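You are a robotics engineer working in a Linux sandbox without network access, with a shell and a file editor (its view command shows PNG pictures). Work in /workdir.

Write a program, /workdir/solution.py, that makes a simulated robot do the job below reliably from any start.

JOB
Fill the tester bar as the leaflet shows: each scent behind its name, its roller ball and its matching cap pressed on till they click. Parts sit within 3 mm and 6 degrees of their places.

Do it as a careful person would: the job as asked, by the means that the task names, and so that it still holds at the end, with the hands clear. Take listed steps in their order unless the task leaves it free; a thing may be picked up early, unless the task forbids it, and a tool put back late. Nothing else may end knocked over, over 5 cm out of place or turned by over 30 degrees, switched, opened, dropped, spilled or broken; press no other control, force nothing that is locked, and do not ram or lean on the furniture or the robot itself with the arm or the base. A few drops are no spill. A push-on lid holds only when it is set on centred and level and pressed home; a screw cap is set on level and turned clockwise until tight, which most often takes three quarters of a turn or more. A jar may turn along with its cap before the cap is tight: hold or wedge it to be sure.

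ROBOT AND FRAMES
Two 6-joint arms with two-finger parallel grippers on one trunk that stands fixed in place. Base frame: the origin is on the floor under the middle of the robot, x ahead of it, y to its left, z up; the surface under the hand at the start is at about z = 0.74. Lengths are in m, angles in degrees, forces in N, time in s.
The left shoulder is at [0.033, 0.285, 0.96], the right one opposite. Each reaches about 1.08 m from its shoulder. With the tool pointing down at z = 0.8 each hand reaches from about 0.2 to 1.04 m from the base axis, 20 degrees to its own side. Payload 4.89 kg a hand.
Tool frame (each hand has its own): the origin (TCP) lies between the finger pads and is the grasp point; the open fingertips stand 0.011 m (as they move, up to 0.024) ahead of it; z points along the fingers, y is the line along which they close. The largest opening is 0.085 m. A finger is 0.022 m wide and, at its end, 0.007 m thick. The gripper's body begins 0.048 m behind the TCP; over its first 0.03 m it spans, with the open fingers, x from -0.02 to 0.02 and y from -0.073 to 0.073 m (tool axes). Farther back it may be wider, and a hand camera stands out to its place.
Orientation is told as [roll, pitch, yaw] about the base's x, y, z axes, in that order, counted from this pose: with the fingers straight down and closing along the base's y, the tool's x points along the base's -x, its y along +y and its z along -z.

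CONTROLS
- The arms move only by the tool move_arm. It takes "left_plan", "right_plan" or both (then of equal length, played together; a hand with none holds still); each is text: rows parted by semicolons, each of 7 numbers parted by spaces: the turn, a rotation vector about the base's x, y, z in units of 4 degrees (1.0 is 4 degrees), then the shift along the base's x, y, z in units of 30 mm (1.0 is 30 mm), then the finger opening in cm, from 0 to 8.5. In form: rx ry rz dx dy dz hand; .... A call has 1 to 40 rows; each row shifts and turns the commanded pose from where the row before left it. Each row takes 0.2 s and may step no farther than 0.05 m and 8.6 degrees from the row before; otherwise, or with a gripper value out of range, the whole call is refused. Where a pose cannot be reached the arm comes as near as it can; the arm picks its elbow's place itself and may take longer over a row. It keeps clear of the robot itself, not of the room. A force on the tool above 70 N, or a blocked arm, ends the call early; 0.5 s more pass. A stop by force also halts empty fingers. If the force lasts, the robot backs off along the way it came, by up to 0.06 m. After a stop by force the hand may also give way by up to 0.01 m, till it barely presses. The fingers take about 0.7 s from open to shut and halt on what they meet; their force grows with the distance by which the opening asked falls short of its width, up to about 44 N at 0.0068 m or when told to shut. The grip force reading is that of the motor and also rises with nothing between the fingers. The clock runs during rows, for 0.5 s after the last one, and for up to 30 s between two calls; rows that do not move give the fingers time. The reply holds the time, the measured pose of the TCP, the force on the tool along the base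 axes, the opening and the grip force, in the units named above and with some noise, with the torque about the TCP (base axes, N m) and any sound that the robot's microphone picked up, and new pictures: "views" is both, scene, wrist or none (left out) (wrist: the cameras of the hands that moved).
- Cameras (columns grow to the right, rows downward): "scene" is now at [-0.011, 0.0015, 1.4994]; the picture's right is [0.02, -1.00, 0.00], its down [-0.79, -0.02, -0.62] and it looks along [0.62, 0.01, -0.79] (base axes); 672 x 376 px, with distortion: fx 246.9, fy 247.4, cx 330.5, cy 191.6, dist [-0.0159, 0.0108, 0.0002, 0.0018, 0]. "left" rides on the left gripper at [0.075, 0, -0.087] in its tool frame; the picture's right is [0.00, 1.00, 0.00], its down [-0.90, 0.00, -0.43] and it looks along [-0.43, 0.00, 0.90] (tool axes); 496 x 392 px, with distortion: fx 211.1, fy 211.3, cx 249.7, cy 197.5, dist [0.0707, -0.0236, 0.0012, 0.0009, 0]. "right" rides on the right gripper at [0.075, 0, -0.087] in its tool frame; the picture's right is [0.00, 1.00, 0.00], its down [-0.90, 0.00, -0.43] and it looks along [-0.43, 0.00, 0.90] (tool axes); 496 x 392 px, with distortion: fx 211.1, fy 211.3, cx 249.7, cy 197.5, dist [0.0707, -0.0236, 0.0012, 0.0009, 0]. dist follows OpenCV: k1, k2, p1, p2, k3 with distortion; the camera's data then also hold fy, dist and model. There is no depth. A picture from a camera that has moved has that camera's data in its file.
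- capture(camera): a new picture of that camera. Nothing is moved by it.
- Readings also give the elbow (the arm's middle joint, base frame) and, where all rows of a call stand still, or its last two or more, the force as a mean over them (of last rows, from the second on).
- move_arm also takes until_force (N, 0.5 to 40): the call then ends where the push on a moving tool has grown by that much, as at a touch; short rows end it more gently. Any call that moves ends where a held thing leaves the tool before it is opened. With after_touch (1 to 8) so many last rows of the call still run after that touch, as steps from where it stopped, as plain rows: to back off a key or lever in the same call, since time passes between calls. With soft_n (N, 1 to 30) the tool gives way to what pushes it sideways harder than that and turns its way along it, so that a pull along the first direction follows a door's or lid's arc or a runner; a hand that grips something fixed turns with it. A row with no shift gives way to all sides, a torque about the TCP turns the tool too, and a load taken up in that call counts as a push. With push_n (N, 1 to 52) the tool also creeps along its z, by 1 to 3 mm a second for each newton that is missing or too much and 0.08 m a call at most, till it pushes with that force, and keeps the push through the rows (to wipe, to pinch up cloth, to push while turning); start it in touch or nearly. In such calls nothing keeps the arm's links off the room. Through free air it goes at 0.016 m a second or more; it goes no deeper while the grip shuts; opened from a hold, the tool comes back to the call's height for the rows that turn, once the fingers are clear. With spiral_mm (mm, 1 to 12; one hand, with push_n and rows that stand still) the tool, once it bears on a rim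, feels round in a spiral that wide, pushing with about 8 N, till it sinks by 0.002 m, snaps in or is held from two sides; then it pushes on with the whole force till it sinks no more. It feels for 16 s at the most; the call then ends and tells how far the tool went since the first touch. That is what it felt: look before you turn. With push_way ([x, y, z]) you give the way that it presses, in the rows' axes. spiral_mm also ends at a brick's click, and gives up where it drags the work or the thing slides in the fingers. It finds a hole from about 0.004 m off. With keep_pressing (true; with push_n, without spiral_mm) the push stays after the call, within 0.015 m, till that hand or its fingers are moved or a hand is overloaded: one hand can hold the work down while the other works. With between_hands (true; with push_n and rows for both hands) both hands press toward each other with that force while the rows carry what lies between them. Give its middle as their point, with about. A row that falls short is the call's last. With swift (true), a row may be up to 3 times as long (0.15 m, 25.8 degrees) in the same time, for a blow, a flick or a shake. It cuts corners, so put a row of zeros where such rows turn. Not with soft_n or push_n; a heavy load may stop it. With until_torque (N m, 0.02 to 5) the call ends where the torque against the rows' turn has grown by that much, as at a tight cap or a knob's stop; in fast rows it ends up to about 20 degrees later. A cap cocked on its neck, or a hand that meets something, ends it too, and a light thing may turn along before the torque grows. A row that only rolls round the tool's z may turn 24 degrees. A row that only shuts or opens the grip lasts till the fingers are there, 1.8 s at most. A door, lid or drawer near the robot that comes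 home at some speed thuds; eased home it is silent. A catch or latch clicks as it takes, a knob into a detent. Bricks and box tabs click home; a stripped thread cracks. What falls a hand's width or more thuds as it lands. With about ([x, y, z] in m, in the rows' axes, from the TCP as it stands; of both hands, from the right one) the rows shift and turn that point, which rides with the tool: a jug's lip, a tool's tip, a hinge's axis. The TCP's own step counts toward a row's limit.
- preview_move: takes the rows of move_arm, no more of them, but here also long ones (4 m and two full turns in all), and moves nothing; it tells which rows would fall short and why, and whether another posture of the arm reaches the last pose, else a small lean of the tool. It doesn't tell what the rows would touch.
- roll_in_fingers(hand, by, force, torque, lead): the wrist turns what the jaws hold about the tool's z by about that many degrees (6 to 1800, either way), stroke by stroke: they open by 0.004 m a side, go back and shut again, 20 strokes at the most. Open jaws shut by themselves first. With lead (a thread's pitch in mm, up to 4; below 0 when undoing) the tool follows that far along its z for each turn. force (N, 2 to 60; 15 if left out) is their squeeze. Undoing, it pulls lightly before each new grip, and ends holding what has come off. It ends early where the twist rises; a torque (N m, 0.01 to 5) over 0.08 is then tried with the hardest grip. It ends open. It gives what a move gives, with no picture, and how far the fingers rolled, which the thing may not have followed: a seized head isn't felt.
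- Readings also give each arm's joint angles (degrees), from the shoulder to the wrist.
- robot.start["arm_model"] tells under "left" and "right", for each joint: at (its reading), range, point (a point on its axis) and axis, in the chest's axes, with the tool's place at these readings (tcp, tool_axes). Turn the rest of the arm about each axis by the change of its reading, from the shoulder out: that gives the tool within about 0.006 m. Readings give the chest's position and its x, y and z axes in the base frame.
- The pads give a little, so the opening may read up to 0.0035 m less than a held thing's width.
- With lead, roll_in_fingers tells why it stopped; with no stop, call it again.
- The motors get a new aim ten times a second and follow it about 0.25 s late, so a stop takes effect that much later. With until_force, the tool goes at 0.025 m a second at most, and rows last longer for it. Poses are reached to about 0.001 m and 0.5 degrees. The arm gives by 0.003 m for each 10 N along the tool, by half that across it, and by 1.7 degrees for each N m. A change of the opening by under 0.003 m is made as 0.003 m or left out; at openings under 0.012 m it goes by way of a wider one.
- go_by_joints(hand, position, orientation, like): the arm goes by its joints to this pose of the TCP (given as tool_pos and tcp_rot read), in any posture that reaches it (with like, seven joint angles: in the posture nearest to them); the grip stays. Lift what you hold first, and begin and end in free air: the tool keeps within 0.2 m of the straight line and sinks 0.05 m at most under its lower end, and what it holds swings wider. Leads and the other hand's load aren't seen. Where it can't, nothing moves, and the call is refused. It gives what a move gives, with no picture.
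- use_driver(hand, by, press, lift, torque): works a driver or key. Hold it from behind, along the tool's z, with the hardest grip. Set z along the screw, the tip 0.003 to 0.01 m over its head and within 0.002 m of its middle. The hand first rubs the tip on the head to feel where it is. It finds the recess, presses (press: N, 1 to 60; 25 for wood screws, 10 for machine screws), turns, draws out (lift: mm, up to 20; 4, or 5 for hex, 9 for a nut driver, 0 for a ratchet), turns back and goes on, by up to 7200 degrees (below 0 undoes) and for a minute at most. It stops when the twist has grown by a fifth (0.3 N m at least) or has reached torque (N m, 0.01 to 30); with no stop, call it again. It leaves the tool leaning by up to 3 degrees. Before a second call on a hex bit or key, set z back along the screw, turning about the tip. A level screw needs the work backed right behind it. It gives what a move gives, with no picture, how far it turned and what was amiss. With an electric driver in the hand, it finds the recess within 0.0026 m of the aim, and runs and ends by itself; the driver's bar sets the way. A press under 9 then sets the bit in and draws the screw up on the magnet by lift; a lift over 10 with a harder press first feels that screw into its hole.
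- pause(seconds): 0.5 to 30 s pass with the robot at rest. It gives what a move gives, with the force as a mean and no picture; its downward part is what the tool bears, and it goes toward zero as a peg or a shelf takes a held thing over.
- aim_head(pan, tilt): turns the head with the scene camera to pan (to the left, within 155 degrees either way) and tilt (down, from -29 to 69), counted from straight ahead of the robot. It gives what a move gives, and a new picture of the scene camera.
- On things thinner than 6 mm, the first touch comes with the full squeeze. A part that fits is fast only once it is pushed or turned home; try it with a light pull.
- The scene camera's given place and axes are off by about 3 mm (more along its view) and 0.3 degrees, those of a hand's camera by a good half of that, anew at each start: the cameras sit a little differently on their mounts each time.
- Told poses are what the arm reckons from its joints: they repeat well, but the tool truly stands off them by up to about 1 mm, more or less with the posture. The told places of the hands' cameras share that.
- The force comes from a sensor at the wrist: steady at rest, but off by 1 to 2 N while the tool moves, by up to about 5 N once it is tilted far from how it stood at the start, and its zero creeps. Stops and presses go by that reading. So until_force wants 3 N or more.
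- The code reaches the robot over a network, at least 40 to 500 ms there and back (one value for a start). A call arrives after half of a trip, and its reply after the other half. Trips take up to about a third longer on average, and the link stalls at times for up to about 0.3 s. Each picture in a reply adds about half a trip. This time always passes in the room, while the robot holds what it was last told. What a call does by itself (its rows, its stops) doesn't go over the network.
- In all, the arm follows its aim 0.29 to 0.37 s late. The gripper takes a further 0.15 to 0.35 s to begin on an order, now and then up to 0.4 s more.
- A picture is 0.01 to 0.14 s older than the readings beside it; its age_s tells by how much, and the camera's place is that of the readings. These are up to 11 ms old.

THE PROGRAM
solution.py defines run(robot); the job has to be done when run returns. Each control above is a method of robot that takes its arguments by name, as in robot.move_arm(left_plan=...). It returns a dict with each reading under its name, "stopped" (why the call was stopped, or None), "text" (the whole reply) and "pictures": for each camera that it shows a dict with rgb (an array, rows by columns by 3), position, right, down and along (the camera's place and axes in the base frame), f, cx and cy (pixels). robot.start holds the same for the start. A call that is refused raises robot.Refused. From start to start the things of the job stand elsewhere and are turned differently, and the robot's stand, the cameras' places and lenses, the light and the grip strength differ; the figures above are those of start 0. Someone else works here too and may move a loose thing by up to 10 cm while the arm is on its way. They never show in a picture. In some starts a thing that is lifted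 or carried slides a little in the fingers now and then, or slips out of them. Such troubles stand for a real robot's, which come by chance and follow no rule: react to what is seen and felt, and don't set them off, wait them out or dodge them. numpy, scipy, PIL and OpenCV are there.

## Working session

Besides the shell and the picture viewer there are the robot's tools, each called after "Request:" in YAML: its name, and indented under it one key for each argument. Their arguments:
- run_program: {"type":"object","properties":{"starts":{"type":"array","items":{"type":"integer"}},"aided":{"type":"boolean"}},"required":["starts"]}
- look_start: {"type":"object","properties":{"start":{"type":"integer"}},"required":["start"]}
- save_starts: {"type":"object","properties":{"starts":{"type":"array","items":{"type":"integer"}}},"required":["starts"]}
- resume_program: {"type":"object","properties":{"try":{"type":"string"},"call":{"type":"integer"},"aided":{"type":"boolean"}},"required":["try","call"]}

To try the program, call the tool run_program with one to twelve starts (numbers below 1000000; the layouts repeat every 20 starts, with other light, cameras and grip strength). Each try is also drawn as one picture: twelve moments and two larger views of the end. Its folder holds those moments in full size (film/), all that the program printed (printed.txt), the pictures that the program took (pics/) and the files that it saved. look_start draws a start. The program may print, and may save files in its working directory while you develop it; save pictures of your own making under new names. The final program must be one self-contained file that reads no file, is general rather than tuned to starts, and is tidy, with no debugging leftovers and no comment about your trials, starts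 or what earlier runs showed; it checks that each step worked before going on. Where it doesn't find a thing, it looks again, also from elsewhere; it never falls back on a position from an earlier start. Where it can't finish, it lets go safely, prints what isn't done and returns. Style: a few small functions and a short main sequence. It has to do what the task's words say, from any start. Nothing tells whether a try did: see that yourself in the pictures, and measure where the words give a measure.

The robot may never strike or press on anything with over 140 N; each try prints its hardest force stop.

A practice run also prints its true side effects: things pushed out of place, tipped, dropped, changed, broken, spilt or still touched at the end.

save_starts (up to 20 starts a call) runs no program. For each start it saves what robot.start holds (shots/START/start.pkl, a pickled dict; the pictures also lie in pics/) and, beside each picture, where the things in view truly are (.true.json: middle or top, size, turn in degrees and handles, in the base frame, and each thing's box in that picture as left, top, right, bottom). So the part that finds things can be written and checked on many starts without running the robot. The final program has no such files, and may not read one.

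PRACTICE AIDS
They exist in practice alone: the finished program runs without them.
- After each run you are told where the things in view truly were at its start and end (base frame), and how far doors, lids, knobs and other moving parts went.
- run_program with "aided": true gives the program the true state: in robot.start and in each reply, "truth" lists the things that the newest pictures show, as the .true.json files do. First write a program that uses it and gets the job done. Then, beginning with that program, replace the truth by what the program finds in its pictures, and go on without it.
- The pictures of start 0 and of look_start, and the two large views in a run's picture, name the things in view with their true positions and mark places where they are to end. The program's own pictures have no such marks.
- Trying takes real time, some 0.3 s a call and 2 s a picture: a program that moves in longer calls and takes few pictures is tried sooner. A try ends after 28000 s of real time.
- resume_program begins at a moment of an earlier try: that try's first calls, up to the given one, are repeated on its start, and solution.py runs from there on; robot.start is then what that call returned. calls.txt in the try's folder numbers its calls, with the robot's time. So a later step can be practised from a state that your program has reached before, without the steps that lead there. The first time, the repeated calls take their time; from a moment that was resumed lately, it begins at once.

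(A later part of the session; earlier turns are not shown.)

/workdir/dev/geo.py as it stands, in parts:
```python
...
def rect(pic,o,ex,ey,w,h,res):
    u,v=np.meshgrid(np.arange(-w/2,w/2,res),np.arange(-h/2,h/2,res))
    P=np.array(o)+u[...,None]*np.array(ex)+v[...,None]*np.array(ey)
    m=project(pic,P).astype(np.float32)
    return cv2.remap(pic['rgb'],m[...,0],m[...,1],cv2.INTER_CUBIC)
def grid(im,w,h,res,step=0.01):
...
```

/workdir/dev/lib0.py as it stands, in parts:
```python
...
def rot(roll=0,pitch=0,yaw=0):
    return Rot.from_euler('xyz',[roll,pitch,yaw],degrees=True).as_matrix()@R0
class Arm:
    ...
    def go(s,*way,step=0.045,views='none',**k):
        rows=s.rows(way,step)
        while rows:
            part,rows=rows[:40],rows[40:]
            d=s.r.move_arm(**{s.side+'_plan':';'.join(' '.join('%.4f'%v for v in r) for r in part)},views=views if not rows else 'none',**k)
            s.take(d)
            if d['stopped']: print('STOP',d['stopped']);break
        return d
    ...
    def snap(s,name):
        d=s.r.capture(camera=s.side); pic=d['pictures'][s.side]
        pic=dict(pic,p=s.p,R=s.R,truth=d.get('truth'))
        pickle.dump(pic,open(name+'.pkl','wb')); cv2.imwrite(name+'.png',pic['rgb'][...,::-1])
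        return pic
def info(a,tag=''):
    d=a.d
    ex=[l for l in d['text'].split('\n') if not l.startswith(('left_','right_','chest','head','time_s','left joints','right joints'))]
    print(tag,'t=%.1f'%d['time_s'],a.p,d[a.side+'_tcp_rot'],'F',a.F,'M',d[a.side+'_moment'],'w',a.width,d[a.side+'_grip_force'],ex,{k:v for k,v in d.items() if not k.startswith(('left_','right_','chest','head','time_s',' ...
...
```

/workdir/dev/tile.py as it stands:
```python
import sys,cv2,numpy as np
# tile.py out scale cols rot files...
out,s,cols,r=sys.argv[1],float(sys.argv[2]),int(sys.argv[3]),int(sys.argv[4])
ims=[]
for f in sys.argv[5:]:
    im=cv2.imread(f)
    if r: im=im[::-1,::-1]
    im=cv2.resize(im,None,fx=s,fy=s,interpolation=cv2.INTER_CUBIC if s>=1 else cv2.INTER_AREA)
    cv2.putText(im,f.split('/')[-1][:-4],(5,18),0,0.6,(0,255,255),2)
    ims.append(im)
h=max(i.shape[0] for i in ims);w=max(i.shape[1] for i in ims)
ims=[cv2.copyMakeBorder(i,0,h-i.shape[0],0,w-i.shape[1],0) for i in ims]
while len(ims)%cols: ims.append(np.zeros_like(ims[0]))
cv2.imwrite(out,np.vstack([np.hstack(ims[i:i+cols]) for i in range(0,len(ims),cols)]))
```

```bash
cd /workdir; R=runs/004_start0; head -42 $R/printed.txt | cut -c1-330; python3 dev/tile.py dev/a.png 1 4 0 $R/{g0,g1,g2,g3,r0,r1,r2,r3}.png;  python3 - <<'E'
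import cv2,numpy as np
R='runs/004_start0/'
ims=[cv2.resize(cv2.imread(R+f's{i}.png')[::-1,::-1][90:270,170:270],None,fx=3,fy=3,interpolation=cv2.INTER_CUBIC) for i in (2,3,4,5,6,7)]
a=cv2.imread('dev/a.png');b=np.hstack(ims)
cv2.imwrite('dev/a.png',np.vstack([a,cv2.copyMakeBorder(b,0,0,0,a.shape[1]-b.shape[1],0)]))
E
```

```text
 t=5.2 [0.5007 0.1502 0.8407] [0.3, -45.3, -90.0] F [-2.6 -0.3  1.5] M [0.13, -0.28, 0.29] w 0.0852 0.1 [] {}
at bottle t=9.0 [ 0.424  -0.0169  0.7963] [0.1, 0.3, 90.2] F [0.  0.1 0.1] M [-0.03, -0.01, 0.02] w 0.0401 0.1 [] {}
grip t=10.5 [ 0.4241 -0.017   0.7965] [0.0, 0.3, 90.1] F [0.2 0.1 0.1] M [-0.03, -0.02, 0.02] w 0.0197 44.2 [] {}
lift t=14.2 [ 0.4239 -0.0174  0.8571] [-0.1, -0.3, 0.0] F [ 0.   0.9 -0.9] M [-0.13, -0.01, -0.01] w 0.0197 43.9 [] {}
     honey tester bottle [0.425, -0.018, 0.833] 149.0 1 [0.8, 0.867]
over t=17.3 [ 0.5462 -0.1031  0.8361] [-0.1, -0.3, 0.1] F [-0.1  0.7 -0.5] M [-0.1, -0.03, 0.01] w 0.0197 44.0 [] {}
     honey tester bottle [0.547, -0.104, 0.813] 149.0 1 [0.78, 0.846]
STOP stopped in row 4 (right hand): the force on the tool changed by as much as was asked; the commanded pose now lies on the row's line, as far along as the tool got
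in t=20.6 [ 0.5454 -0.1028  0.8277] [-0.1, -0.2, 0.1] F [ 0.4  1.2 -0.1] M [-0.17, 0.04, -0.02] w 0.0197 44.0 ["stopped in row 4 (right hand): the force on the tool changed by as much as was asked; the commanded pose now lies on the row's line, as far along as the tool got"] {'stopped': "stopped in row 4 (right hand): the force 
     tester bar [0.55, -0.015, 0.757] -90.0 0 [0.74, 0.774]
     honey tester bottle [0.547, -0.103, 0.804] 149.0 1 [0.771, 0.838]
open t=22.7 [ 0.5465 -0.1028  0.8278] [-0.1, -0.3, 0.1] F [0.4 0.6 0.4] M [-0.08, 0.06, 0.0] w 0.0353 0.0 [] {}
     tester bar [0.55, -0.015, 0.757] -90.0 0 [0.74, 0.774]
     honey tester bottle [0.546, -0.103, 0.783] 145.0 0 [0.75, 0.816]
at roller t=30.3 [ 0.5871 -0.2673  0.7768] [0.0, -0.2, 0.1] F [-0.1  0.7  2.8] M [-0.07, 0.16, 0.04] w 0.0305 1.1 [] {}
grip t=31.8 [ 0.5869 -0.2674  0.7776] [0.1, -0.3, 0.1] F [0.5 0.9 3.3] M [-0.1, 0.06, 0.0] w 0.0132 43.9 [] {}
lift t=34.2 [ 0.5872 -0.2673  0.7959] [0.0, -0.2, 0.1] F [0.2 0.9 0.3] M [-0.14, 0.02, -0.01] w 0.0132 43.8 [] {}
     roller ball [0.631, -0.25, 0.757] -71.0 0 [0.746, 0.769]
     roller ball [0.649, -0.295, 0.757] -71.0 1 [0.746, 0.769]
     roller ball [0.588, -0.268, 0.776] -69.0 0 [0.764, 0.787]
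     roller ball [0.606, -0.312, 0.757] -66.0 0 [0.746, 0.769]
     roller ball [0.546, -0.286, 0.757] -73.0 0 [0.746, 0.769]
     roller ball [0.631, -0.25, 0.757] -71.0 0 [0.746, 0.769]
     roller ball [0.649, -0.295, 0.757] -71.0 1 [0.746, 0.769]
     roller ball [0.546, -0.104, 0.85] -69.0 0 [0.839, 0.862]
     roller ball [0.606, -0.312, 0.757] -66.0 0 [0.746, 0.769]
     roller ball [0.546, -0.286, 0.757] -73.0 0 [0.746, 0.769]
STOP stopped in row 9 (right hand): the force on the tool changed by as much as was asked; the commanded pose now lies on the row's line, as far along as the tool got
touch t=41.5 [ 0.546  -0.1026  0.8408] [0.0, -0.2, 0.1] F [-0.8  0.9  1.6] M [-0.11, -0.06, 0.01] w 0.0132 44.2 ["stopped in row 9 (right hand): the force on the tool changed by as much as was asked; the commanded pose now lies on the row's line, as far along as the tool got"] {'stopped': "stopped in row 9 (right hand): the forc
     roller ball [0.631, -0.25, 0.757] -71.0 0 [0.746, 0.769]
     roller ball [0.649, -0.295, 0.757] -71.0 1 [0.746, 0.769]
     roller ball [0.547, -0.103, 0.821] -69.0 0 [0.809, 0.832]
     roller ball [0.606, -0.312, 0.757] -66.0 0 [0.746, 0.769]
     roller ball [0.546, -0.286, 0.757] -73.0 0 [0.746, 0.769]
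push t=43.8 [ 0.5456 -0.1032  0.8408] [0.1, -0.3, 0.1] F [-0.5  1.   4.6] M [-0.01, -0.06, 0.0] w 0.0132 43.7 [] {}
push t=45.1 [ 0.5464 -0.1028  0.8407] [0.1, -0.3, 0.1] F [-1.5  0.9  9.2] M [-0.09, -0.09, -0.01] w 0.0132 44.2 [] {}
push t=46.5 [ 0.5463 -0.1032  0.8406] [0.1, -0.4, 0.1] F [-1.   1.2 13.6] M [-0.07, -0.06, -0.01] w 0.0132 43.3 [] {}
push t=47.8 [ 0.5465 -0.1027  0.8404] [0.1, -0.5, 0.1] F [-1.1  0.4 17.5] M [-0.07, -0.03, 0.0] w 0.0132 43.7 [] {}
push t=49.1 [ 0.5464 -0.1028  0.8394] [0.2, -0.5, 0.1] F [-1.7  1.3 19.8] M [-0.1, 0.03, 0.0] w 0.0132 43.6 ['heard: snap'] {'heard': 'snap'}
push t=50.5 [ 0.5465 -0.1028  0.8394] [0.2, -0.5, 0.1] F [-2.7  1.  25. ] M [-0.07, 0.08, 0.0] w 0.0132 43.9 [] {}
push t=51.9 [ 0.5469 -0.1027  0.8392] [0.2, -0.6, 0.2] F [-3.6  0.8 29.1] M [-0.11, 0.04, 0.0] w 0.0132 43.7 [] {}
push t=53.3 [ 0.5473 -0.1027  0.8392] [0.2, -0.6, 0.1] F [-4.2  0.3 31.9] M [-0.12, 0.07, 0.0] w 0.0132 43.7 [] {}
```

View /workdir/dev/a.png

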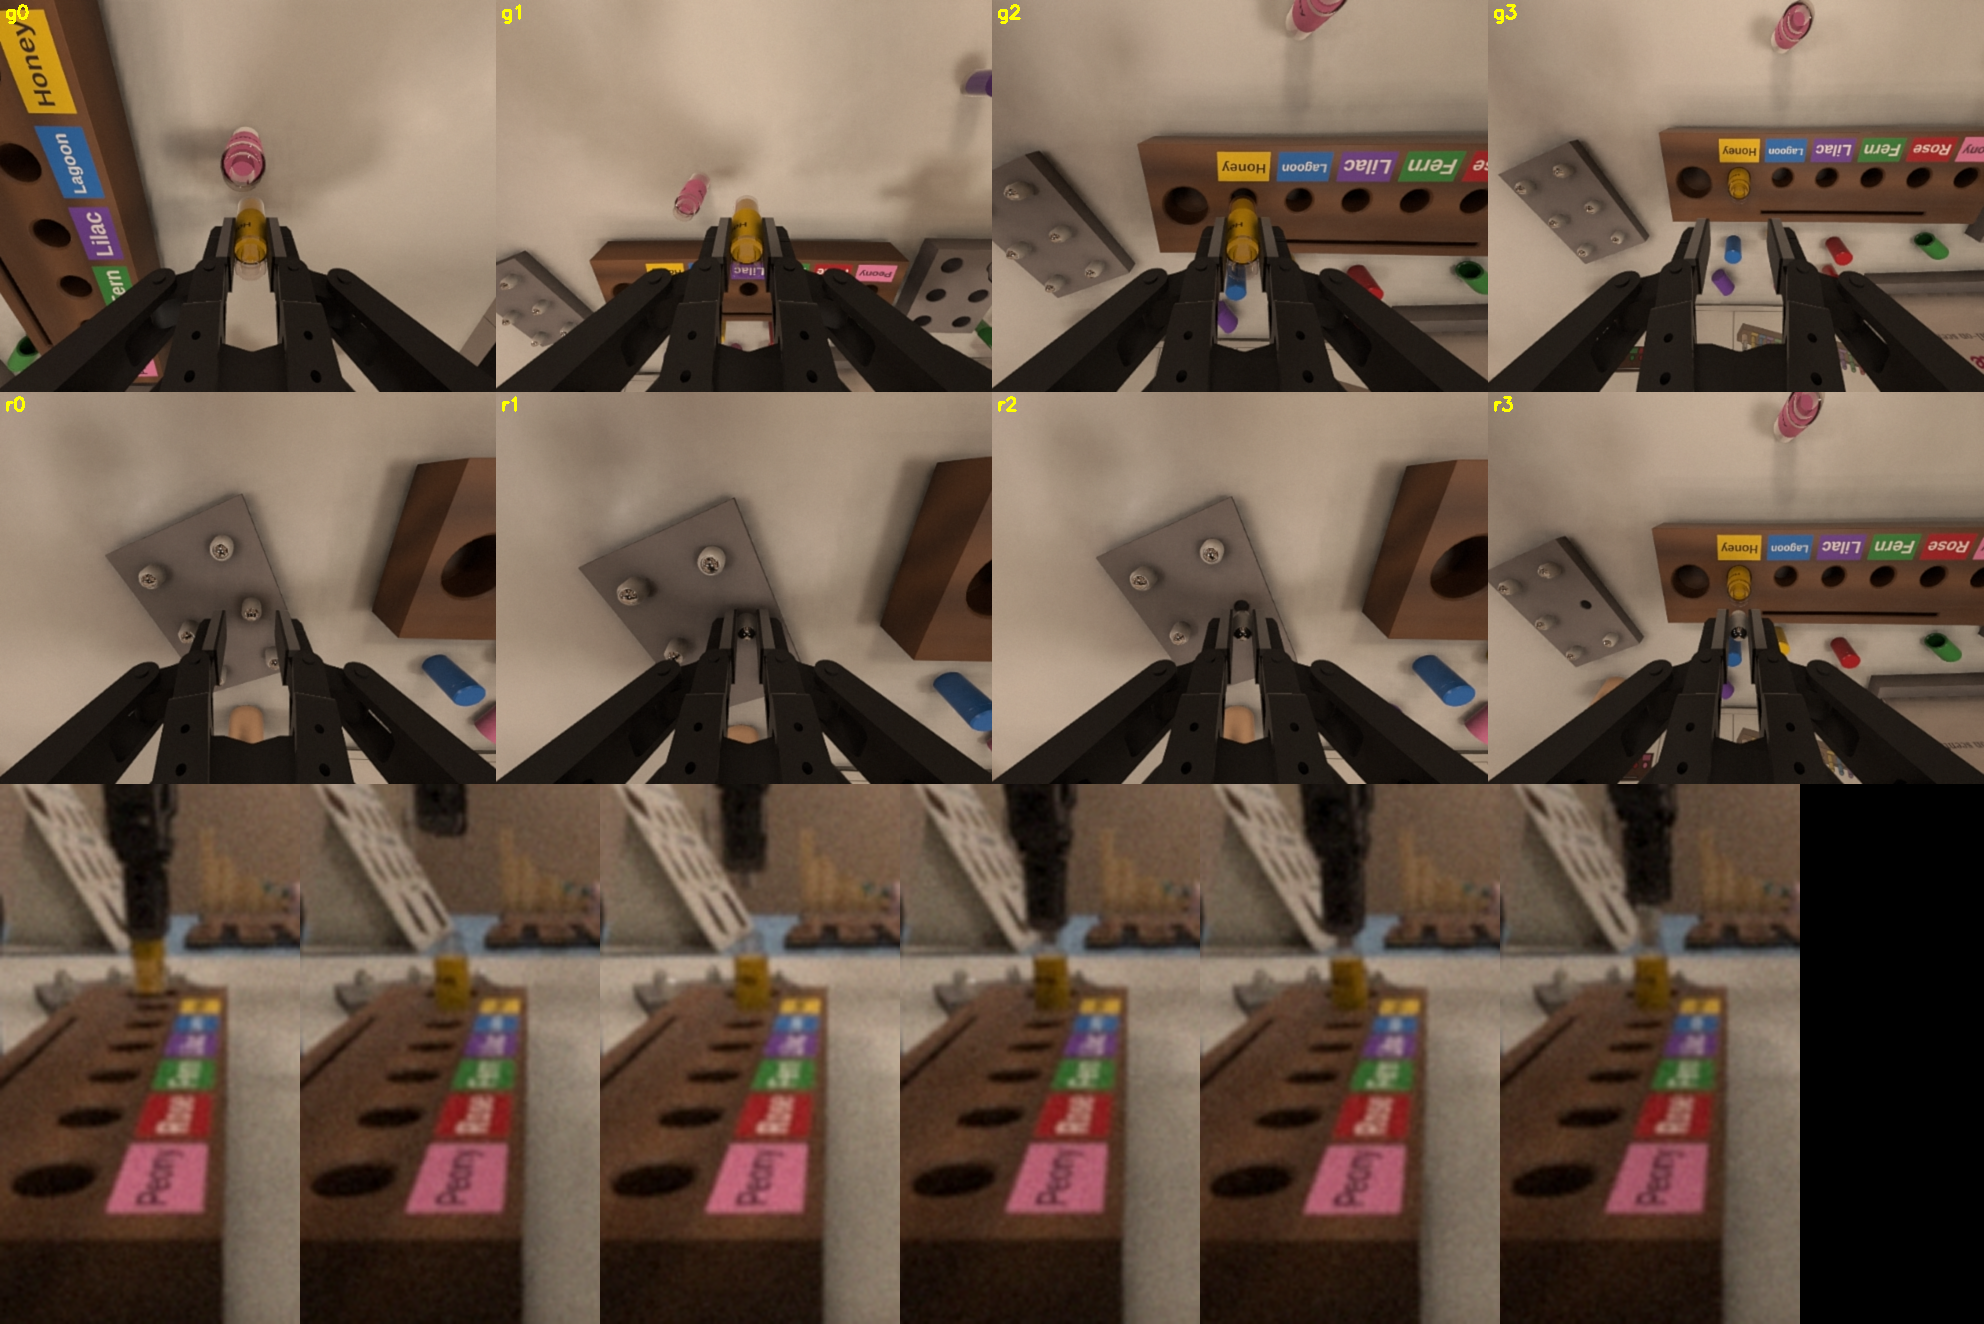

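```bash
cd /workdir
cat >> dev/lib0.py <<'E'
def tt(a,name):
    t=a.d['truth']
    t=t['things'] if isinstance(t,dict) else t
    for x in t:
        if any(n in x['name'] for n in name.split(',')): print('    ',x['name'],x['centre'],x['yaw'],x['tilt'],x['foot_top_z'])
E
cat > dev/e3.py <<'E'
def run(robot):
    L,A=Arm(robot,'left'),Arm(robot,'right')
    up=np.array([0,0,1.])
    side=Rot.from_euler('x',64.6,degrees=True).as_matrix()@rot(0,0,90)
    def cam_at(c):
        return np.array(c)-side@np.array([0.075,0,-0.087])
    A.go((cam_at([0.45,-0.2,1.0]),side));info(A)
    def shot(n):
        p=A.snap(n); pickle.dump((L.p,L.R,L.width),open(n+'_L.pkl','wb'))
    L.go(([0.45,0.12,0.99],rot(0,0,0)));shot('side')
    L.go(([0.45,0.10,0.99],rot(0,0,-90),0.032));shot('w32');
    L.go((L.p,None,0.05));shot('w50')
    L.go((L.p,None,0.0));shot('w0')
    b=np.array([0.343,0.166,0.812])
    L.go((b+0.08*up,rot(),0.04),(b,),(b,));L.go((L.p,None,0.0));info(L,'grip');tt(L,'lilac')
    L.go((b+0.06*up,));info(L,'lift');tt(L,'lilac')
    L.go(([0.45,0.12,1.05],));A.go((cam_at([0.45,-0.05,1.0]),));shot('bottle')
    A.go((cam_at([0.45,-0.25,1.0]),))
    h=np.array([0.546,-0.015,0.812+0.034])
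    L.go((h+0.03*up,),(h+0.005*up,));info(L,'over');tt(L,'lilac')
    L.go((h-0.04*up,),until_force=12,step=0.005);info(L,'in');tt(L,'lilac')
    L.go((L.p,None,0.035));L.go((L.p+0.08*up,));tt(L,'lilac')
    c=np.array([0.651,0.025,0.778])
    L.go((c+0.12*up,),(c,));L.go((L.p,None,0.0));info(L,'grip');L.snap('c1');tt(L,'cap')
    L.go((c+0.12*up,));h[2]=0.88;L.go((h,));L.snap('c2');tt(L,'cap')
    L.go((h-0.06*up,),until_force=4,step=0.005);info(L,'touch');tt(L,'cap')
    for i in range(10):
        L.go((L.p-0.002*up,),(L.p-0.002*up,));info(L,'push')
        if abs(L.F[2])>40 or L.d.get('heard'): break
    tt(L,'cap')
    L.go((L.p+0.005*up,));L.go((L.p,None,0.035));L.go((L.p+0.08*up,));L.snap('c3');tt(L,'cap,lilac')
    L.go(([0.66,0.172,0.92],));L.snap('k0')
    c=np.array([0.7193,0.172,0.874])
    L.go((c+0.06*up,rot(0,0,-86),0.03));L.snap('k1');L.go((c,));L.go((L.p,None,0.0));info(L,'grip');L.snap('k2');tt(L,'card')
    L.go((c+0.04*up,),step=0.01);info(L);L.go((c+0.1*up,));L.snap('k3');tt(L,'card')
    L.go(([0.5855,0.007,0.97],rot(0,0,-90)));L.go(([0.5855,0.007,0.912],));L.snap('k4');info(L);tt(L,'card');A.snap('k5')
    L.go((L.p-0.04*up,),until_force=8,step=0.005);info(L,'touch');tt(L,'card');L.snap('k6')
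    L.go((L.p,None,0.03));L.go((L.p+0.08*up,));L.snap('k7');tt(L,'card')
    L.go(([0.6,0.25,1.0],rot(0,0,0),0.085));L.snap('k8')
    c=np.array([0.725,-0.273,0.795])
    A.go(([0.55,-0.27,0.95],rot(),0.055));A.go((c+0.1*up,),(c,));A.go((A.p,None,0.0));info(A,'grip');A.snap('u0');tt(A,'cup')
    A.go((c+0.1*up,));h=np.array([0.5515,-0.1485,0.835]);A.go((h+0.06*up,),(h,));A.snap('u1');tt(A,'cup')
    A.go((A.p-0.04*up,),until_force=8,step=0.005);info(A,'touch');tt(A,'cup')
    A.go((A.p,None,0.045));A.go((A.p+0.1*up,));A.snap('u2');tt(A,'cup,card')
E
cat dev/lib0.py dev/e3.py > solution.py
```

```text
(no output)
```

Request:
run_program:
  starts: [0]
  aided: true

```text
start 0: the program ran to its end; ended at 112 s after 73 calls; force stops 0; side effects: none; picture: runs/005_start0/film.png
truly, at the start (base frame, m): tester bar middle [0.55, -0.015, 0.757], turned -90.0 degrees; peony tester bottle middle [0.428, -0.066, 0.773], turned 170.0 degrees; rose tester bottle middle [0.695, 0.025, 0.773], turned -100.0 degrees; fern tester bottle middle [0.626, 0.289, 0.773], turned 59.0 degrees; lilac tester bottle middle [0.343, 0.166, 0.773], turned 29.0 degrees; lagoon tester bottle middle [0.804, 0.212, 0.773], turned 34.0 degrees; honey tester bottle middle [0.424, -0.017, 0.773], turned -121.0 degrees; blotter cup middle [0.725, -0.273, 0.784], turned -141.0 degrees; header card middle [0.717, 0.172, 0.809], turned -86.0 degrees; roller ball middle [0.629, -0.251, 0.757], turned -67.0 degrees; tester cap middle [0.712, -0.037, 0.751], turned -18.0 degrees; roller ball middle [0.648, -0.295, 0.757], turned -67.0 degrees; tester cap middle [0.651, 0.025, 0.756], turned -87.0 degrees; roller ball middle [0.587, -0.268, 0.757], turned -67.0 degrees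; tester cap middle [0.646, 0.14, 0.751], turned -129.0 degrees; roller ball middle [0.606, -0.313, 0.757], turned -67.0 degrees
truly, at the end (base frame, m): tester bar middle [0.55, -0.015, 0.757], turned -90.0 degrees; peony tester bottle middle [0.428, -0.066, 0.773], turned 170.0 degrees; rose tester bottle middle [0.695, 0.025, 0.773], turned -100.0 degrees; fern tester bottle middle [0.626, 0.289, 0.773], turned 59.0 degrees; lilac tester bottle middle [0.545, -0.015, 0.783], turned 38.0 degrees; lagoon tester bottle middle [0.804, 0.212, 0.773], turned 34.0 degrees; honey tester bottle middle [0.424, -0.017, 0.773], turned -121.0 degrees; blotter cup middle [0.552, -0.148, 0.795], turned -141.0 degrees; header card middle [0.586, 0.007, 0.815], turned -90.0 degrees; roller ball middle [0.629, -0.251, 0.757], turned -67.0 degrees; tester cap middle [0.712, -0.037, 0.751], turned -18.0 degrees; roller ball middle [0.648, -0.295, 0.757], turned -67.0 degrees; tester cap middle [0.545, -0.015, 0.822], turned -82.0 degrees; roller ball middle [0.587, -0.268, 0.757], turned -67.0 degrees; tester cap middle [0.646, 0.14, 0.751], turned -129.0 degrees; roller ball middle [0.606, -0.313, 0.757], turned -67.0 degrees
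5, -0.03, -0.02] w 0.0029 38.7 [] {}
     header card [0.72, 0.171, 0.909] -86.0 0 [0.844, 0.974]
     card block [0.719, 0.172, 0.75] -86.0 0 [0.74, 0.76]
 t=81.0 [0.5863 0.0072 0.9111] [0.0, 0.0, -90.1] F [-0.4 -0.1  0.1] M [0.02, -0.06, 0.01] w 0.0029 38.4 [] {}
     header card [0.587, 0.007, 0.846] -90.0 0 [0.781, 0.911]
     card block [0.719, 0.172, 0.75] -86.0 0 [0.74, 0.76]
STOP stopped in row 9 (left hand): the force on the tool changed by as much as was asked; the commanded pose now lies on the row's line, as far along as the tool got
touch t=84.8 [0.5862 0.0072 0.8804] [-0.1, 0.0, -90.1] F [-0.3 -0.1  0.2] M [0.04, 0.01, 0.03] w 0.0029 38.6 ["stopped in row 9 (left hand): the force on the tool changed by as much as was asked; the commanded pose now lies on the row's line, as far along as the tool got"] {'stopped': "stopped in row 9 (left hand): the force on the tool changed by as much as was asked; the commanded pose now lies on the row's line, as far along as the tool got", 'stopped in row 9 (left hand)': "the force on the tool changed by as much as was asked; the commanded pose now lies on the row's line, as far along as the tool got"}
     header card [0.586, 0.007, 0.815] -90.0 0 [0.75, 0.88]
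     header card [0.586, 0.007, 0.815] -90.0 0 [0.75, 0.88]
grip t=100.9 [ 0.7251 -0.2732  0.7947] [0.2, 0.2, 0.0] F [0.4 1.  0.4] M [-0.16, 0.07, 0.0] w 0.0336 43.4 [] {}
     blotter cup [0.725, -0.274, 0.785] -141.0 0 [0.74, 0.829]
     blotter cup [0.552, -0.148, 0.824] -141.0 0 [0.78, 0.869]
STOP stopped in row 9 (right hand): the force on the tool changed by as much as was asked; the commanded pose now lies on the row's line, as far along as the tool got
touch t=108.6 [ 0.5517 -0.148   0.8048] [0.2, 0.2, 0.0] F [ 0.6  0.5 -0.1] M [-0.07, 0.05, 0.01] w 0.0336 44.1 ["stopped in row 9 (right hand): the force on the tool changed by as much as was asked; the commanded pose now lies on the row's line, as far along as the tool got"] {'stopped': "stopped in row 9 (right hand): the force on the tool changed by as much as was asked; the commanded pose now lies on the row's line, as far along as the tool got", 'stopped in row 9 (right hand)': "the force on the tool changed by as much as was asked; the commanded pose now lies on the row's line, as far along as the tool got"}
     blotter cup [0.552, -0.148, 0.795] -141.0 0 [0.75, 0.839]
     blotter cup [0.552, -0.148, 0.795] -141.0 0 [0.75, 0.839]
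     header card [0.586, 0.007, 0.815] -90.0 0 [0.75, 0.88]
```

```bash
cd /workdir; R=runs/005_start0; head -42 $R/printed.txt | cut -c1-150; python3 dev/tile.py dev/b.png 0.8 4 0 $R/{c1,c2,c3,k0,k1,k2,k3,k4,k6,k7,u0,u2}.png;  python3 - <<'E'
import sys; sys.path.insert(0,'dev')
from geo import *
R='runs/005_start0/'
out=[]
for n in ['side','w32','w50','w0','bottle']:
    p=pickle.load(open(R+n+'.pkl','rb')); P,Q,w=pickle.load(open(R+n+'_L.pkl','rb'))
    if n=='bottle': out.append(grid(rect(p,P-[0,0,0.03],[1,0,0],[0,0,-1],.06,.1,.00015),.06,.1,.00015))
    elif n=='side': out.append(grid(rect(p,P+[-0.0,0,0.1],[1,0,0],[0,0,-1],.26,.28,.0004),.26,.28,.0004,.02))
    else: out.append(grid(rect(p,P+[0,0,0.04],[1,0,0],[0,0,-1],.16,.16,.0004),.16,.16,.0004))
def pad(a,h,w): return cv2.copyMakeBorder(a,0,h-a.shape[0],0,w-a.shape[1],0)
a=np.hstack([pad(out[0],702,800),pad(out[4],702,406)]); b=np.hstack([pad(o,402,402) for o in out[1:4]])
im=np.vstack([a,b]); im=(255*(im/255.)**0.7).astype(np.uint8)
cv2.imwrite('dev/a.png',im[...,::-1])
E
```

```text
 t=3.4 [ 0.4503 -0.0889  1.0305] [-0.3, -64.6, 90.2] F [1.1 4.  0. ] M [-0.16, 0.09, 0.22] w 0.0852 0.0 [] {}
grip t=18.7 [0.3431 0.1666 0.8125] [0.1, -0.2, -0.1] F [-0.5  0.2  0. ] M [-0.01, -0.05, 0.0] w 0.0199 43.5 [] {}
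     lilac tester bottle [0.343, 0.167, 0.773] 29.0 2 [0.74, 0.807]
lift t=20.0 [0.343  0.1658 0.8722] [0.1, -0.2, -0.1] F [-0.2  0.2 -0.7] M [-0.03, -0.04, 0.0] w 0.0199 44.2 [] {}
     lilac tester bottle [0.343, 0.166, 0.833] 29.0 2 [0.799, 0.866]
over t=28.4 [ 0.5458 -0.0151  0.8506] [0.0, -0.2, -0.1] F [-0.2  0.3  0.1] M [-0.04, -0.04, 0.02] w 0.0199 43.3 [] {}
     lilac tester bottle [0.546, -0.015, 0.812] 29.0 1 [0.778, 0.845]
STOP stopped in row 9 (left hand): the force on the tool changed by as much as was asked; the commanded pose now lies on the row's line, as far along 
in t=31.1 [ 0.5463 -0.0155  0.8221] [0.1, -0.2, -0.1] F [-0.3  0.3  0.1] M [-0.05, -0.06, 0.02] w 0.0199 44.2 ["stopped in row 9 (left hand): the forc
     lilac tester bottle [0.546, -0.015, 0.783] 29.0 1 [0.75, 0.816]
     lilac tester bottle [0.546, -0.016, 0.783] 31.0 0 [0.75, 0.816]
grip t=37.9 [0.6504 0.0252 0.7774] [0.1, -0.2, -0.1] F [0.  0.  0.1] M [0.02, -0.01, 0.03] w 0.0216 43.4 [] {}
     tester cap [0.712, -0.037, 0.751] -18.0 90 [0.74, 0.762]
     tester cap [0.651, 0.026, 0.756] -87.0 0 [0.74, 0.772]
     tester cap [0.646, 0.14, 0.751] -129.0 90 [0.74, 0.762]
     tester cap [0.715, -0.125, 0.751] 29.0 90 [0.74, 0.762]
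     tester cap [0.651, -0.11, 0.756] -58.0 0 [0.74, 0.772]
     tester cap [0.636, -0.056, 0.756] -115.0 0 [0.74, 0.772]
     tester cap [0.712, -0.037, 0.751] -18.0 90 [0.74, 0.762]
     tester cap [0.547, -0.014, 0.858] -87.0 0 [0.842, 0.874]
     tester cap [0.646, 0.14, 0.751] -129.0 90 [0.74, 0.762]
     tester cap [0.715, -0.125, 0.751] 29.0 90 [0.74, 0.762]
     tester cap [0.651, -0.11, 0.756] -58.0 0 [0.74, 0.772]
     tester cap [0.636, -0.056, 0.756] -115.0 0 [0.74, 0.772]
STOP stopped in row 8 (left hand): the force on the tool changed by as much as was asked; the commanded pose now lies on the row's line, as far along 
touch t=44.3 [ 0.547  -0.0156  0.8535] [0.1, -0.2, -0.1] F [0.1 0.4 0.7] M [-0.07, 0.03, 0.03] w 0.0216 43.3 ["stopped in row 8 (left hand): the force
     tester cap [0.712, -0.037, 0.751] -18.0 90 [0.74, 0.762]
     tester cap [0.548, -0.015, 0.832] -87.0 0 [0.816, 0.848]
     tester cap [0.646, 0.14, 0.751] -129.0 90 [0.74, 0.762]
     tester cap [0.715, -0.125, 0.751] 29.0 90 [0.74, 0.762]
     tester cap [0.651, -0.11, 0.756] -58.0 0 [0.74, 0.772]
push t=45.6 [ 0.547  -0.0158  0.8534] [0.0, -0.2, -0.1] F [-0.8  0.7  4.3] M [-0.07, 0.04, 0.03] w 0.0216 43.7 [] {}
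push t=46.9 [ 0.5471 -0.0154  0.8534] [-0.1, -0.2, -0.1] F [-0.8  0.   8.7] M [-0.11, 0.11, 0.02] w 0.0216 43.5 [] {}
push t=48.3 [ 0.5468 -0.0156  0.8533] [-0.1, -0.2, -0.1] F [-1.5  0.4 13. ] M [-0.09, 0.12, 0.02] w 0.0216 43.8 [] {}
push t=49.6 [ 0.5473 -0.0163  0.8529] [-0.2, -0.2, -0.1] F [-1.4  0.8 16.3] M [-0.1, 0.16, 0.01] w 0.0216 44.3 [] {}
push t=51.0 [ 0.5473 -0.0166  0.8526] [-0.4, -0.3, -0.1] F [-0.4  0.1 18.7] M [-0.19, 0.13, 0.01] w 0.0216 43.7 [] {}
push t=52.3 [ 0.5478 -0.0165  0.8519] [-0.6, -0.5, -0.1] F [ 0.1 -0.5 21.7] M [-0.31, 0.09, 0.01] w 0.0216 43.3 [] {}
push t=53.7 [ 0.5482 -0.0158  0.8463] [-0.1, -0.8, -0.1] F [ 1.8  0.5 13.4] M [-0.07, -0.17, 0.01] w 0.0211 43.7 [] {}
push t=55.1 [ 0.5482 -0.0156  0.8459] [-0.1, -0.8, -0.1] F [ 1.4  0.7 17.6] M [-0.1, -0.16, 0.01] w 0.0211 43.7 [] {}
push t=56.4 [ 0.5486 -0.0163  0.8457] [-0.1, -0.8, -0.1] F [ 1.3  0.4 20.1] M [0.01, -0.12, -0.02] w 0.0211 43.7 [] {}
push t=57.8 [ 0.5491 -0.0162  0.8446] [-0.2, -0.9, -0.1] F [ 1.2  0.5 23.1] M [-0.02, -0.16, -0.02] w 0.0211 44.7 [] {}
     tester cap [0.712, -0.037, 0.751] -18.0 90 [0.74, 0.762]
```

View /workdir/dev/a.png

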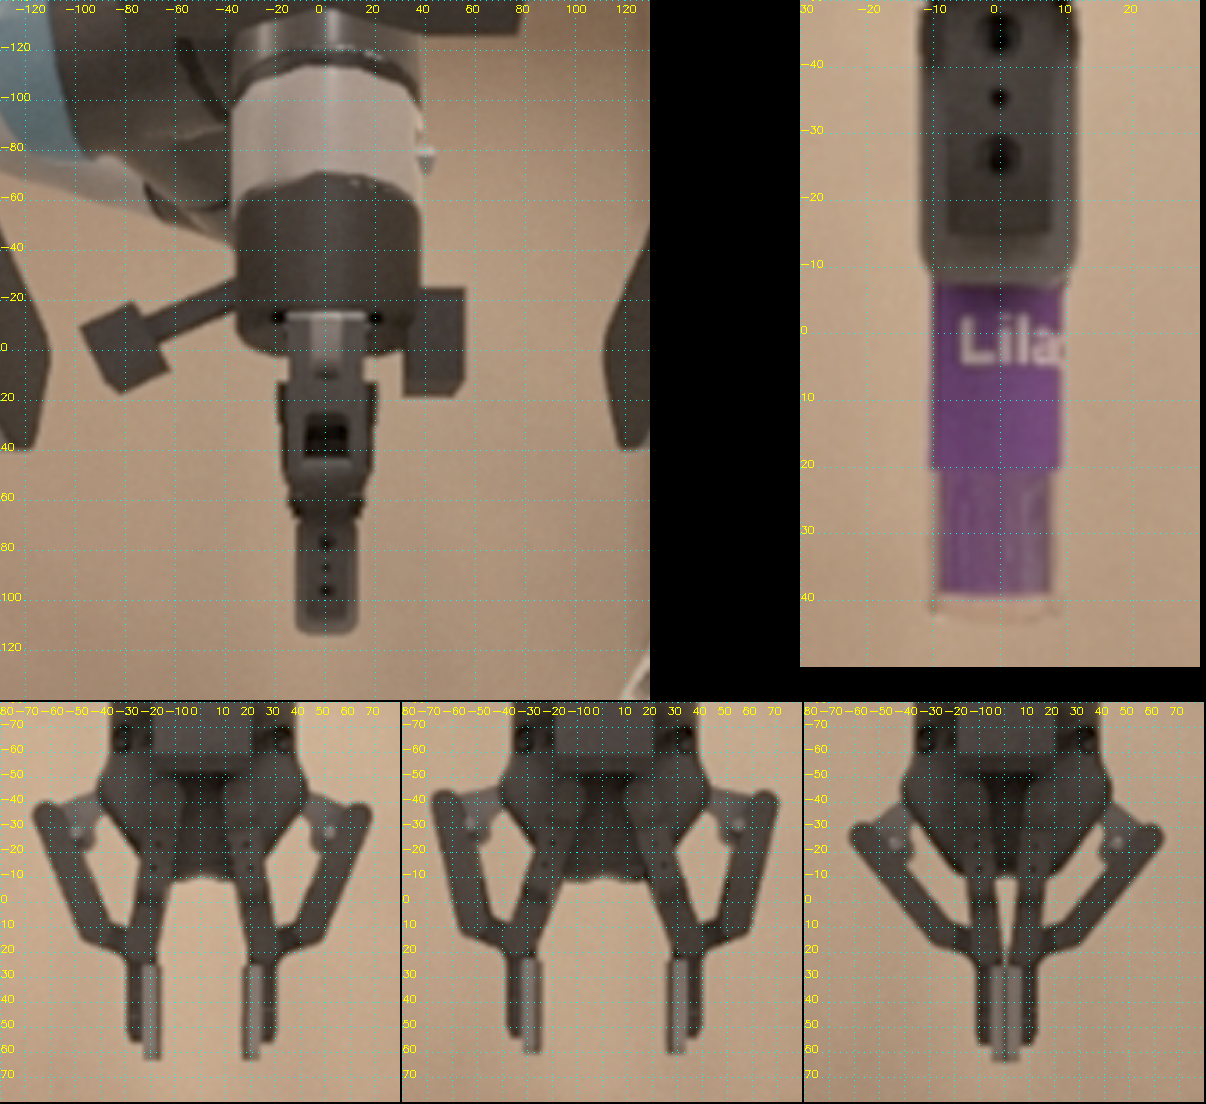

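View /workdir/dev/b.png

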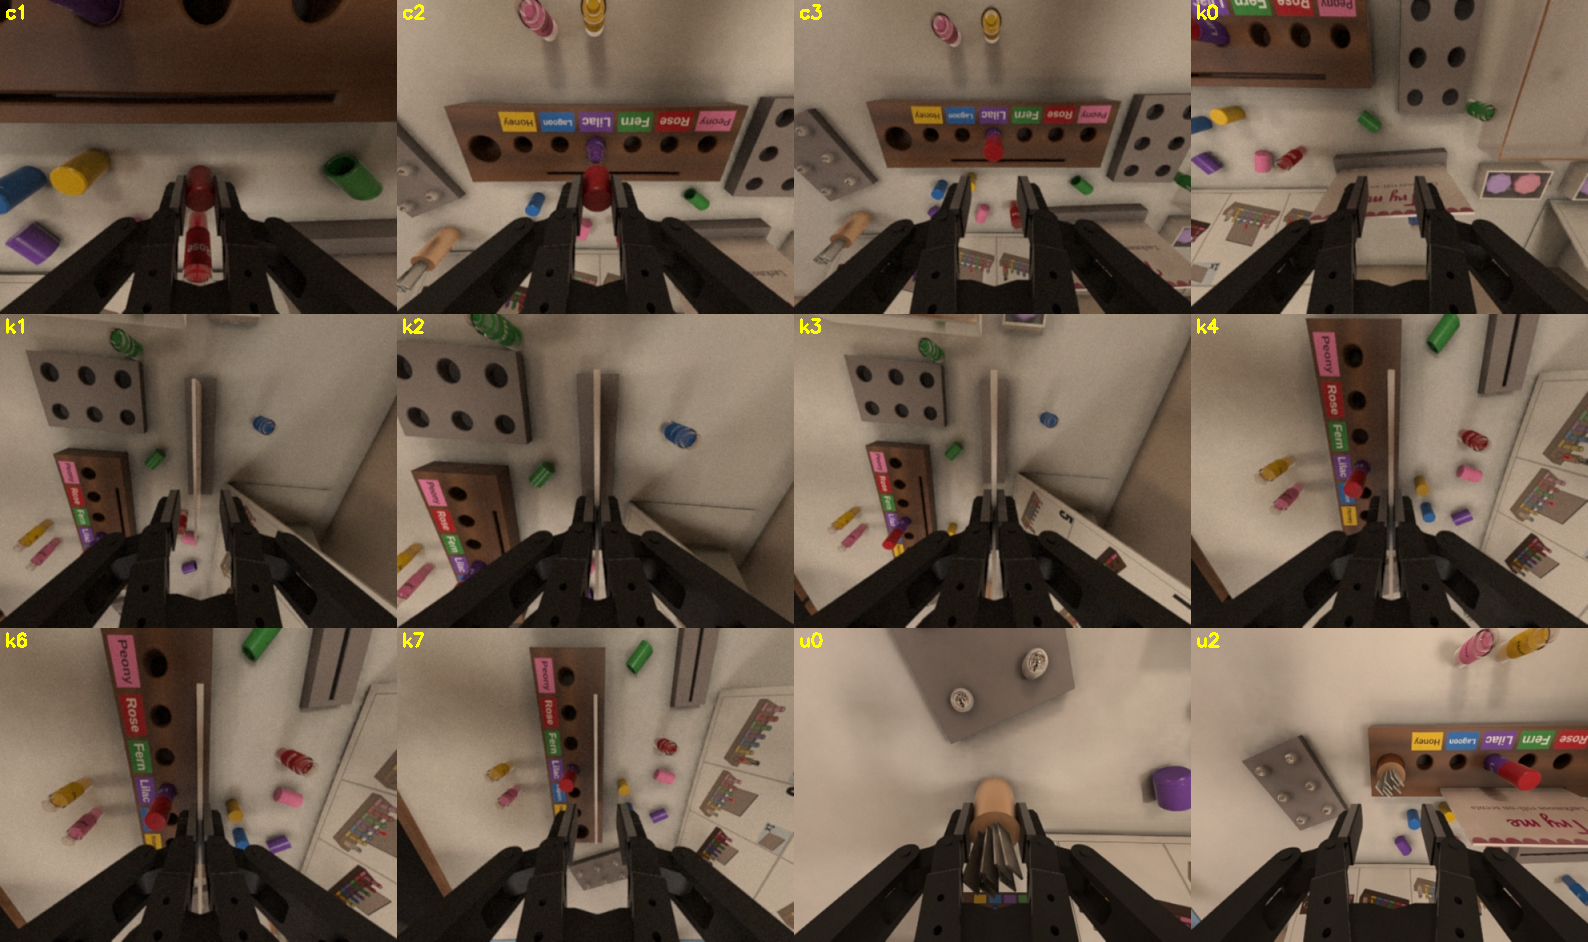

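```bash
cd /workdir
cat > dev/e4.py <<'E'
def things(d):
    t=d['truth']; return t['things'] if isinstance(t,dict) else t
def run(robot):
    L,A=Arm(robot,'left'),Arm(robot,'right')
    up=np.array([0,0,1.])
    T0=things(robot.start); 
    def find(d,n,near=None):
        c=[t for t in things(d) if n in t['name']]
        if near is not None: c.sort(key=lambda t:np.linalg.norm(np.array(t['centre'])-near))
        return c[0]
    last={}
    def watch(a,tag,n=None):
        for t in things(a.d):
            if 'roller' in t['name'] or 'cap' in t['name'] or (n and n in t['name']):continue
            if t['name'] in last and np.linalg.norm(np.array(t['centre'])-last[t['name']])>0.004 : print('   MOVED',t['name'],last[t['name']],t['centre'],t['yaw'],t['tilt'],'at',tag,a.d['time_s'])
            last[t['name']]=np.array(t['centre'])
        if n:
            t=find(a.d,n,a.p); last.pop(t['name'],0)
            print('  ',tag,n,'t=%.1f'%a.d['time_s'],np.round((np.array(t['centre'])-a.p)@a.R*1000,1),'tilt',t['tilt'],'w',a.width,a.d[a.side+'_grip_force'],a.d.get('heard') or '',(a.d['stopped'] or '')[:150] if 'as much as' not in (a.d['stopped'] or '') else '')
    L.go(([0.45,0.45,1.0],));watch(L,'park')
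    names=['peony','rose','fern','lilac','lagoon','honey']
    def hole(i):
        b=find(A.d,'bar');y=np.radians(b['yaw']);u=np.array([np.cos(y),np.sin(y),0]);v=np.cross(up,u)
        h=np.array(b['centre'])+u*(-0.132+0.044*i)-0.004*v;h[2]=0;return h
    done=[]
    for i,n in enumerate(names):
        try: b=np.array(find(A.d,n)['centre'])
        except IndexError: continue
        if b[0]>0.53: continue
        A.go(([b[0],b[1],0.92],rot(),0.035));watch(A,'approach')
        b=np.array(find(A.d,n)['centre']);A.go(([b[0],b[1],0.87],));watch(A,'approach2');b=np.array(find(A.d,n)['centre'])
        A.go(([b[0],b[1],0.87],),([b[0],b[1],0.805],));watch(A,'down');A.go((A.p,None,0.0));watch(A,'grip',n)
        A.go((A.p+0.04*up,));watch(A,'lift',n);A.go((A.p+0.06*up,));watch(A,'lift2',n)
        h=hole(i);A.go((h+0.905*up,));watch(A,'carry',n);A.go((h+0.85*up,));watch(A,'over',n)
        if A.width<0.01: A.go((h+0.92*up,None,0.035));watch(A,'lost',n);continue
        A.go((h+0.80*up,),until_force=12,step=0.01);watch(A,'in',n)
        A.go((A.p,None,0.035));A.go((h+0.92*up,));watch(A,'out');done.append(i)
    for i in done:
        A.go(([0.6,-0.3,0.92],None,0.028),views='wrist');watch(A,'approach')
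        r=np.array(find(A.d,'roller',np.array([.6,-.4,.75]))['centre'])
        A.go(([r[0],r[1],0.82],));watch(A,'approach2');r=np.array(find(A.d,'roller',r)['centre'])
        A.go(([r[0],r[1],0.81],),([r[0],r[1],0.779],));A.go((A.p,None,0.0));n='roller';watch(A,'grip',n)
        A.go((A.p+0.04*up,));watch(A,'lift',n);A.go((A.p+0.06*up,));watch(A,'lift2',n)
        h=hole(i);A.go((h+0.88*up,));watch(A,'carry',n);A.go((h+0.855*up,));watch(A,'over',n)
        if A.width<0.01: A.go((h+0.92*up,None,0.035));watch(A,'lost',n);continue
        A.go((h+0.815*up,),until_force=38,step=0.01);watch(A,'in',n);info(A)
        A.go((A.p,None,0.028));A.go((h+0.92*up,));watch(A,'out')
E
cat dev/lib0.py dev/e4.py | sed "s/print('STOP',d\['stopped'\]);break/break/" > solution.py
```

```text
(no output)
```

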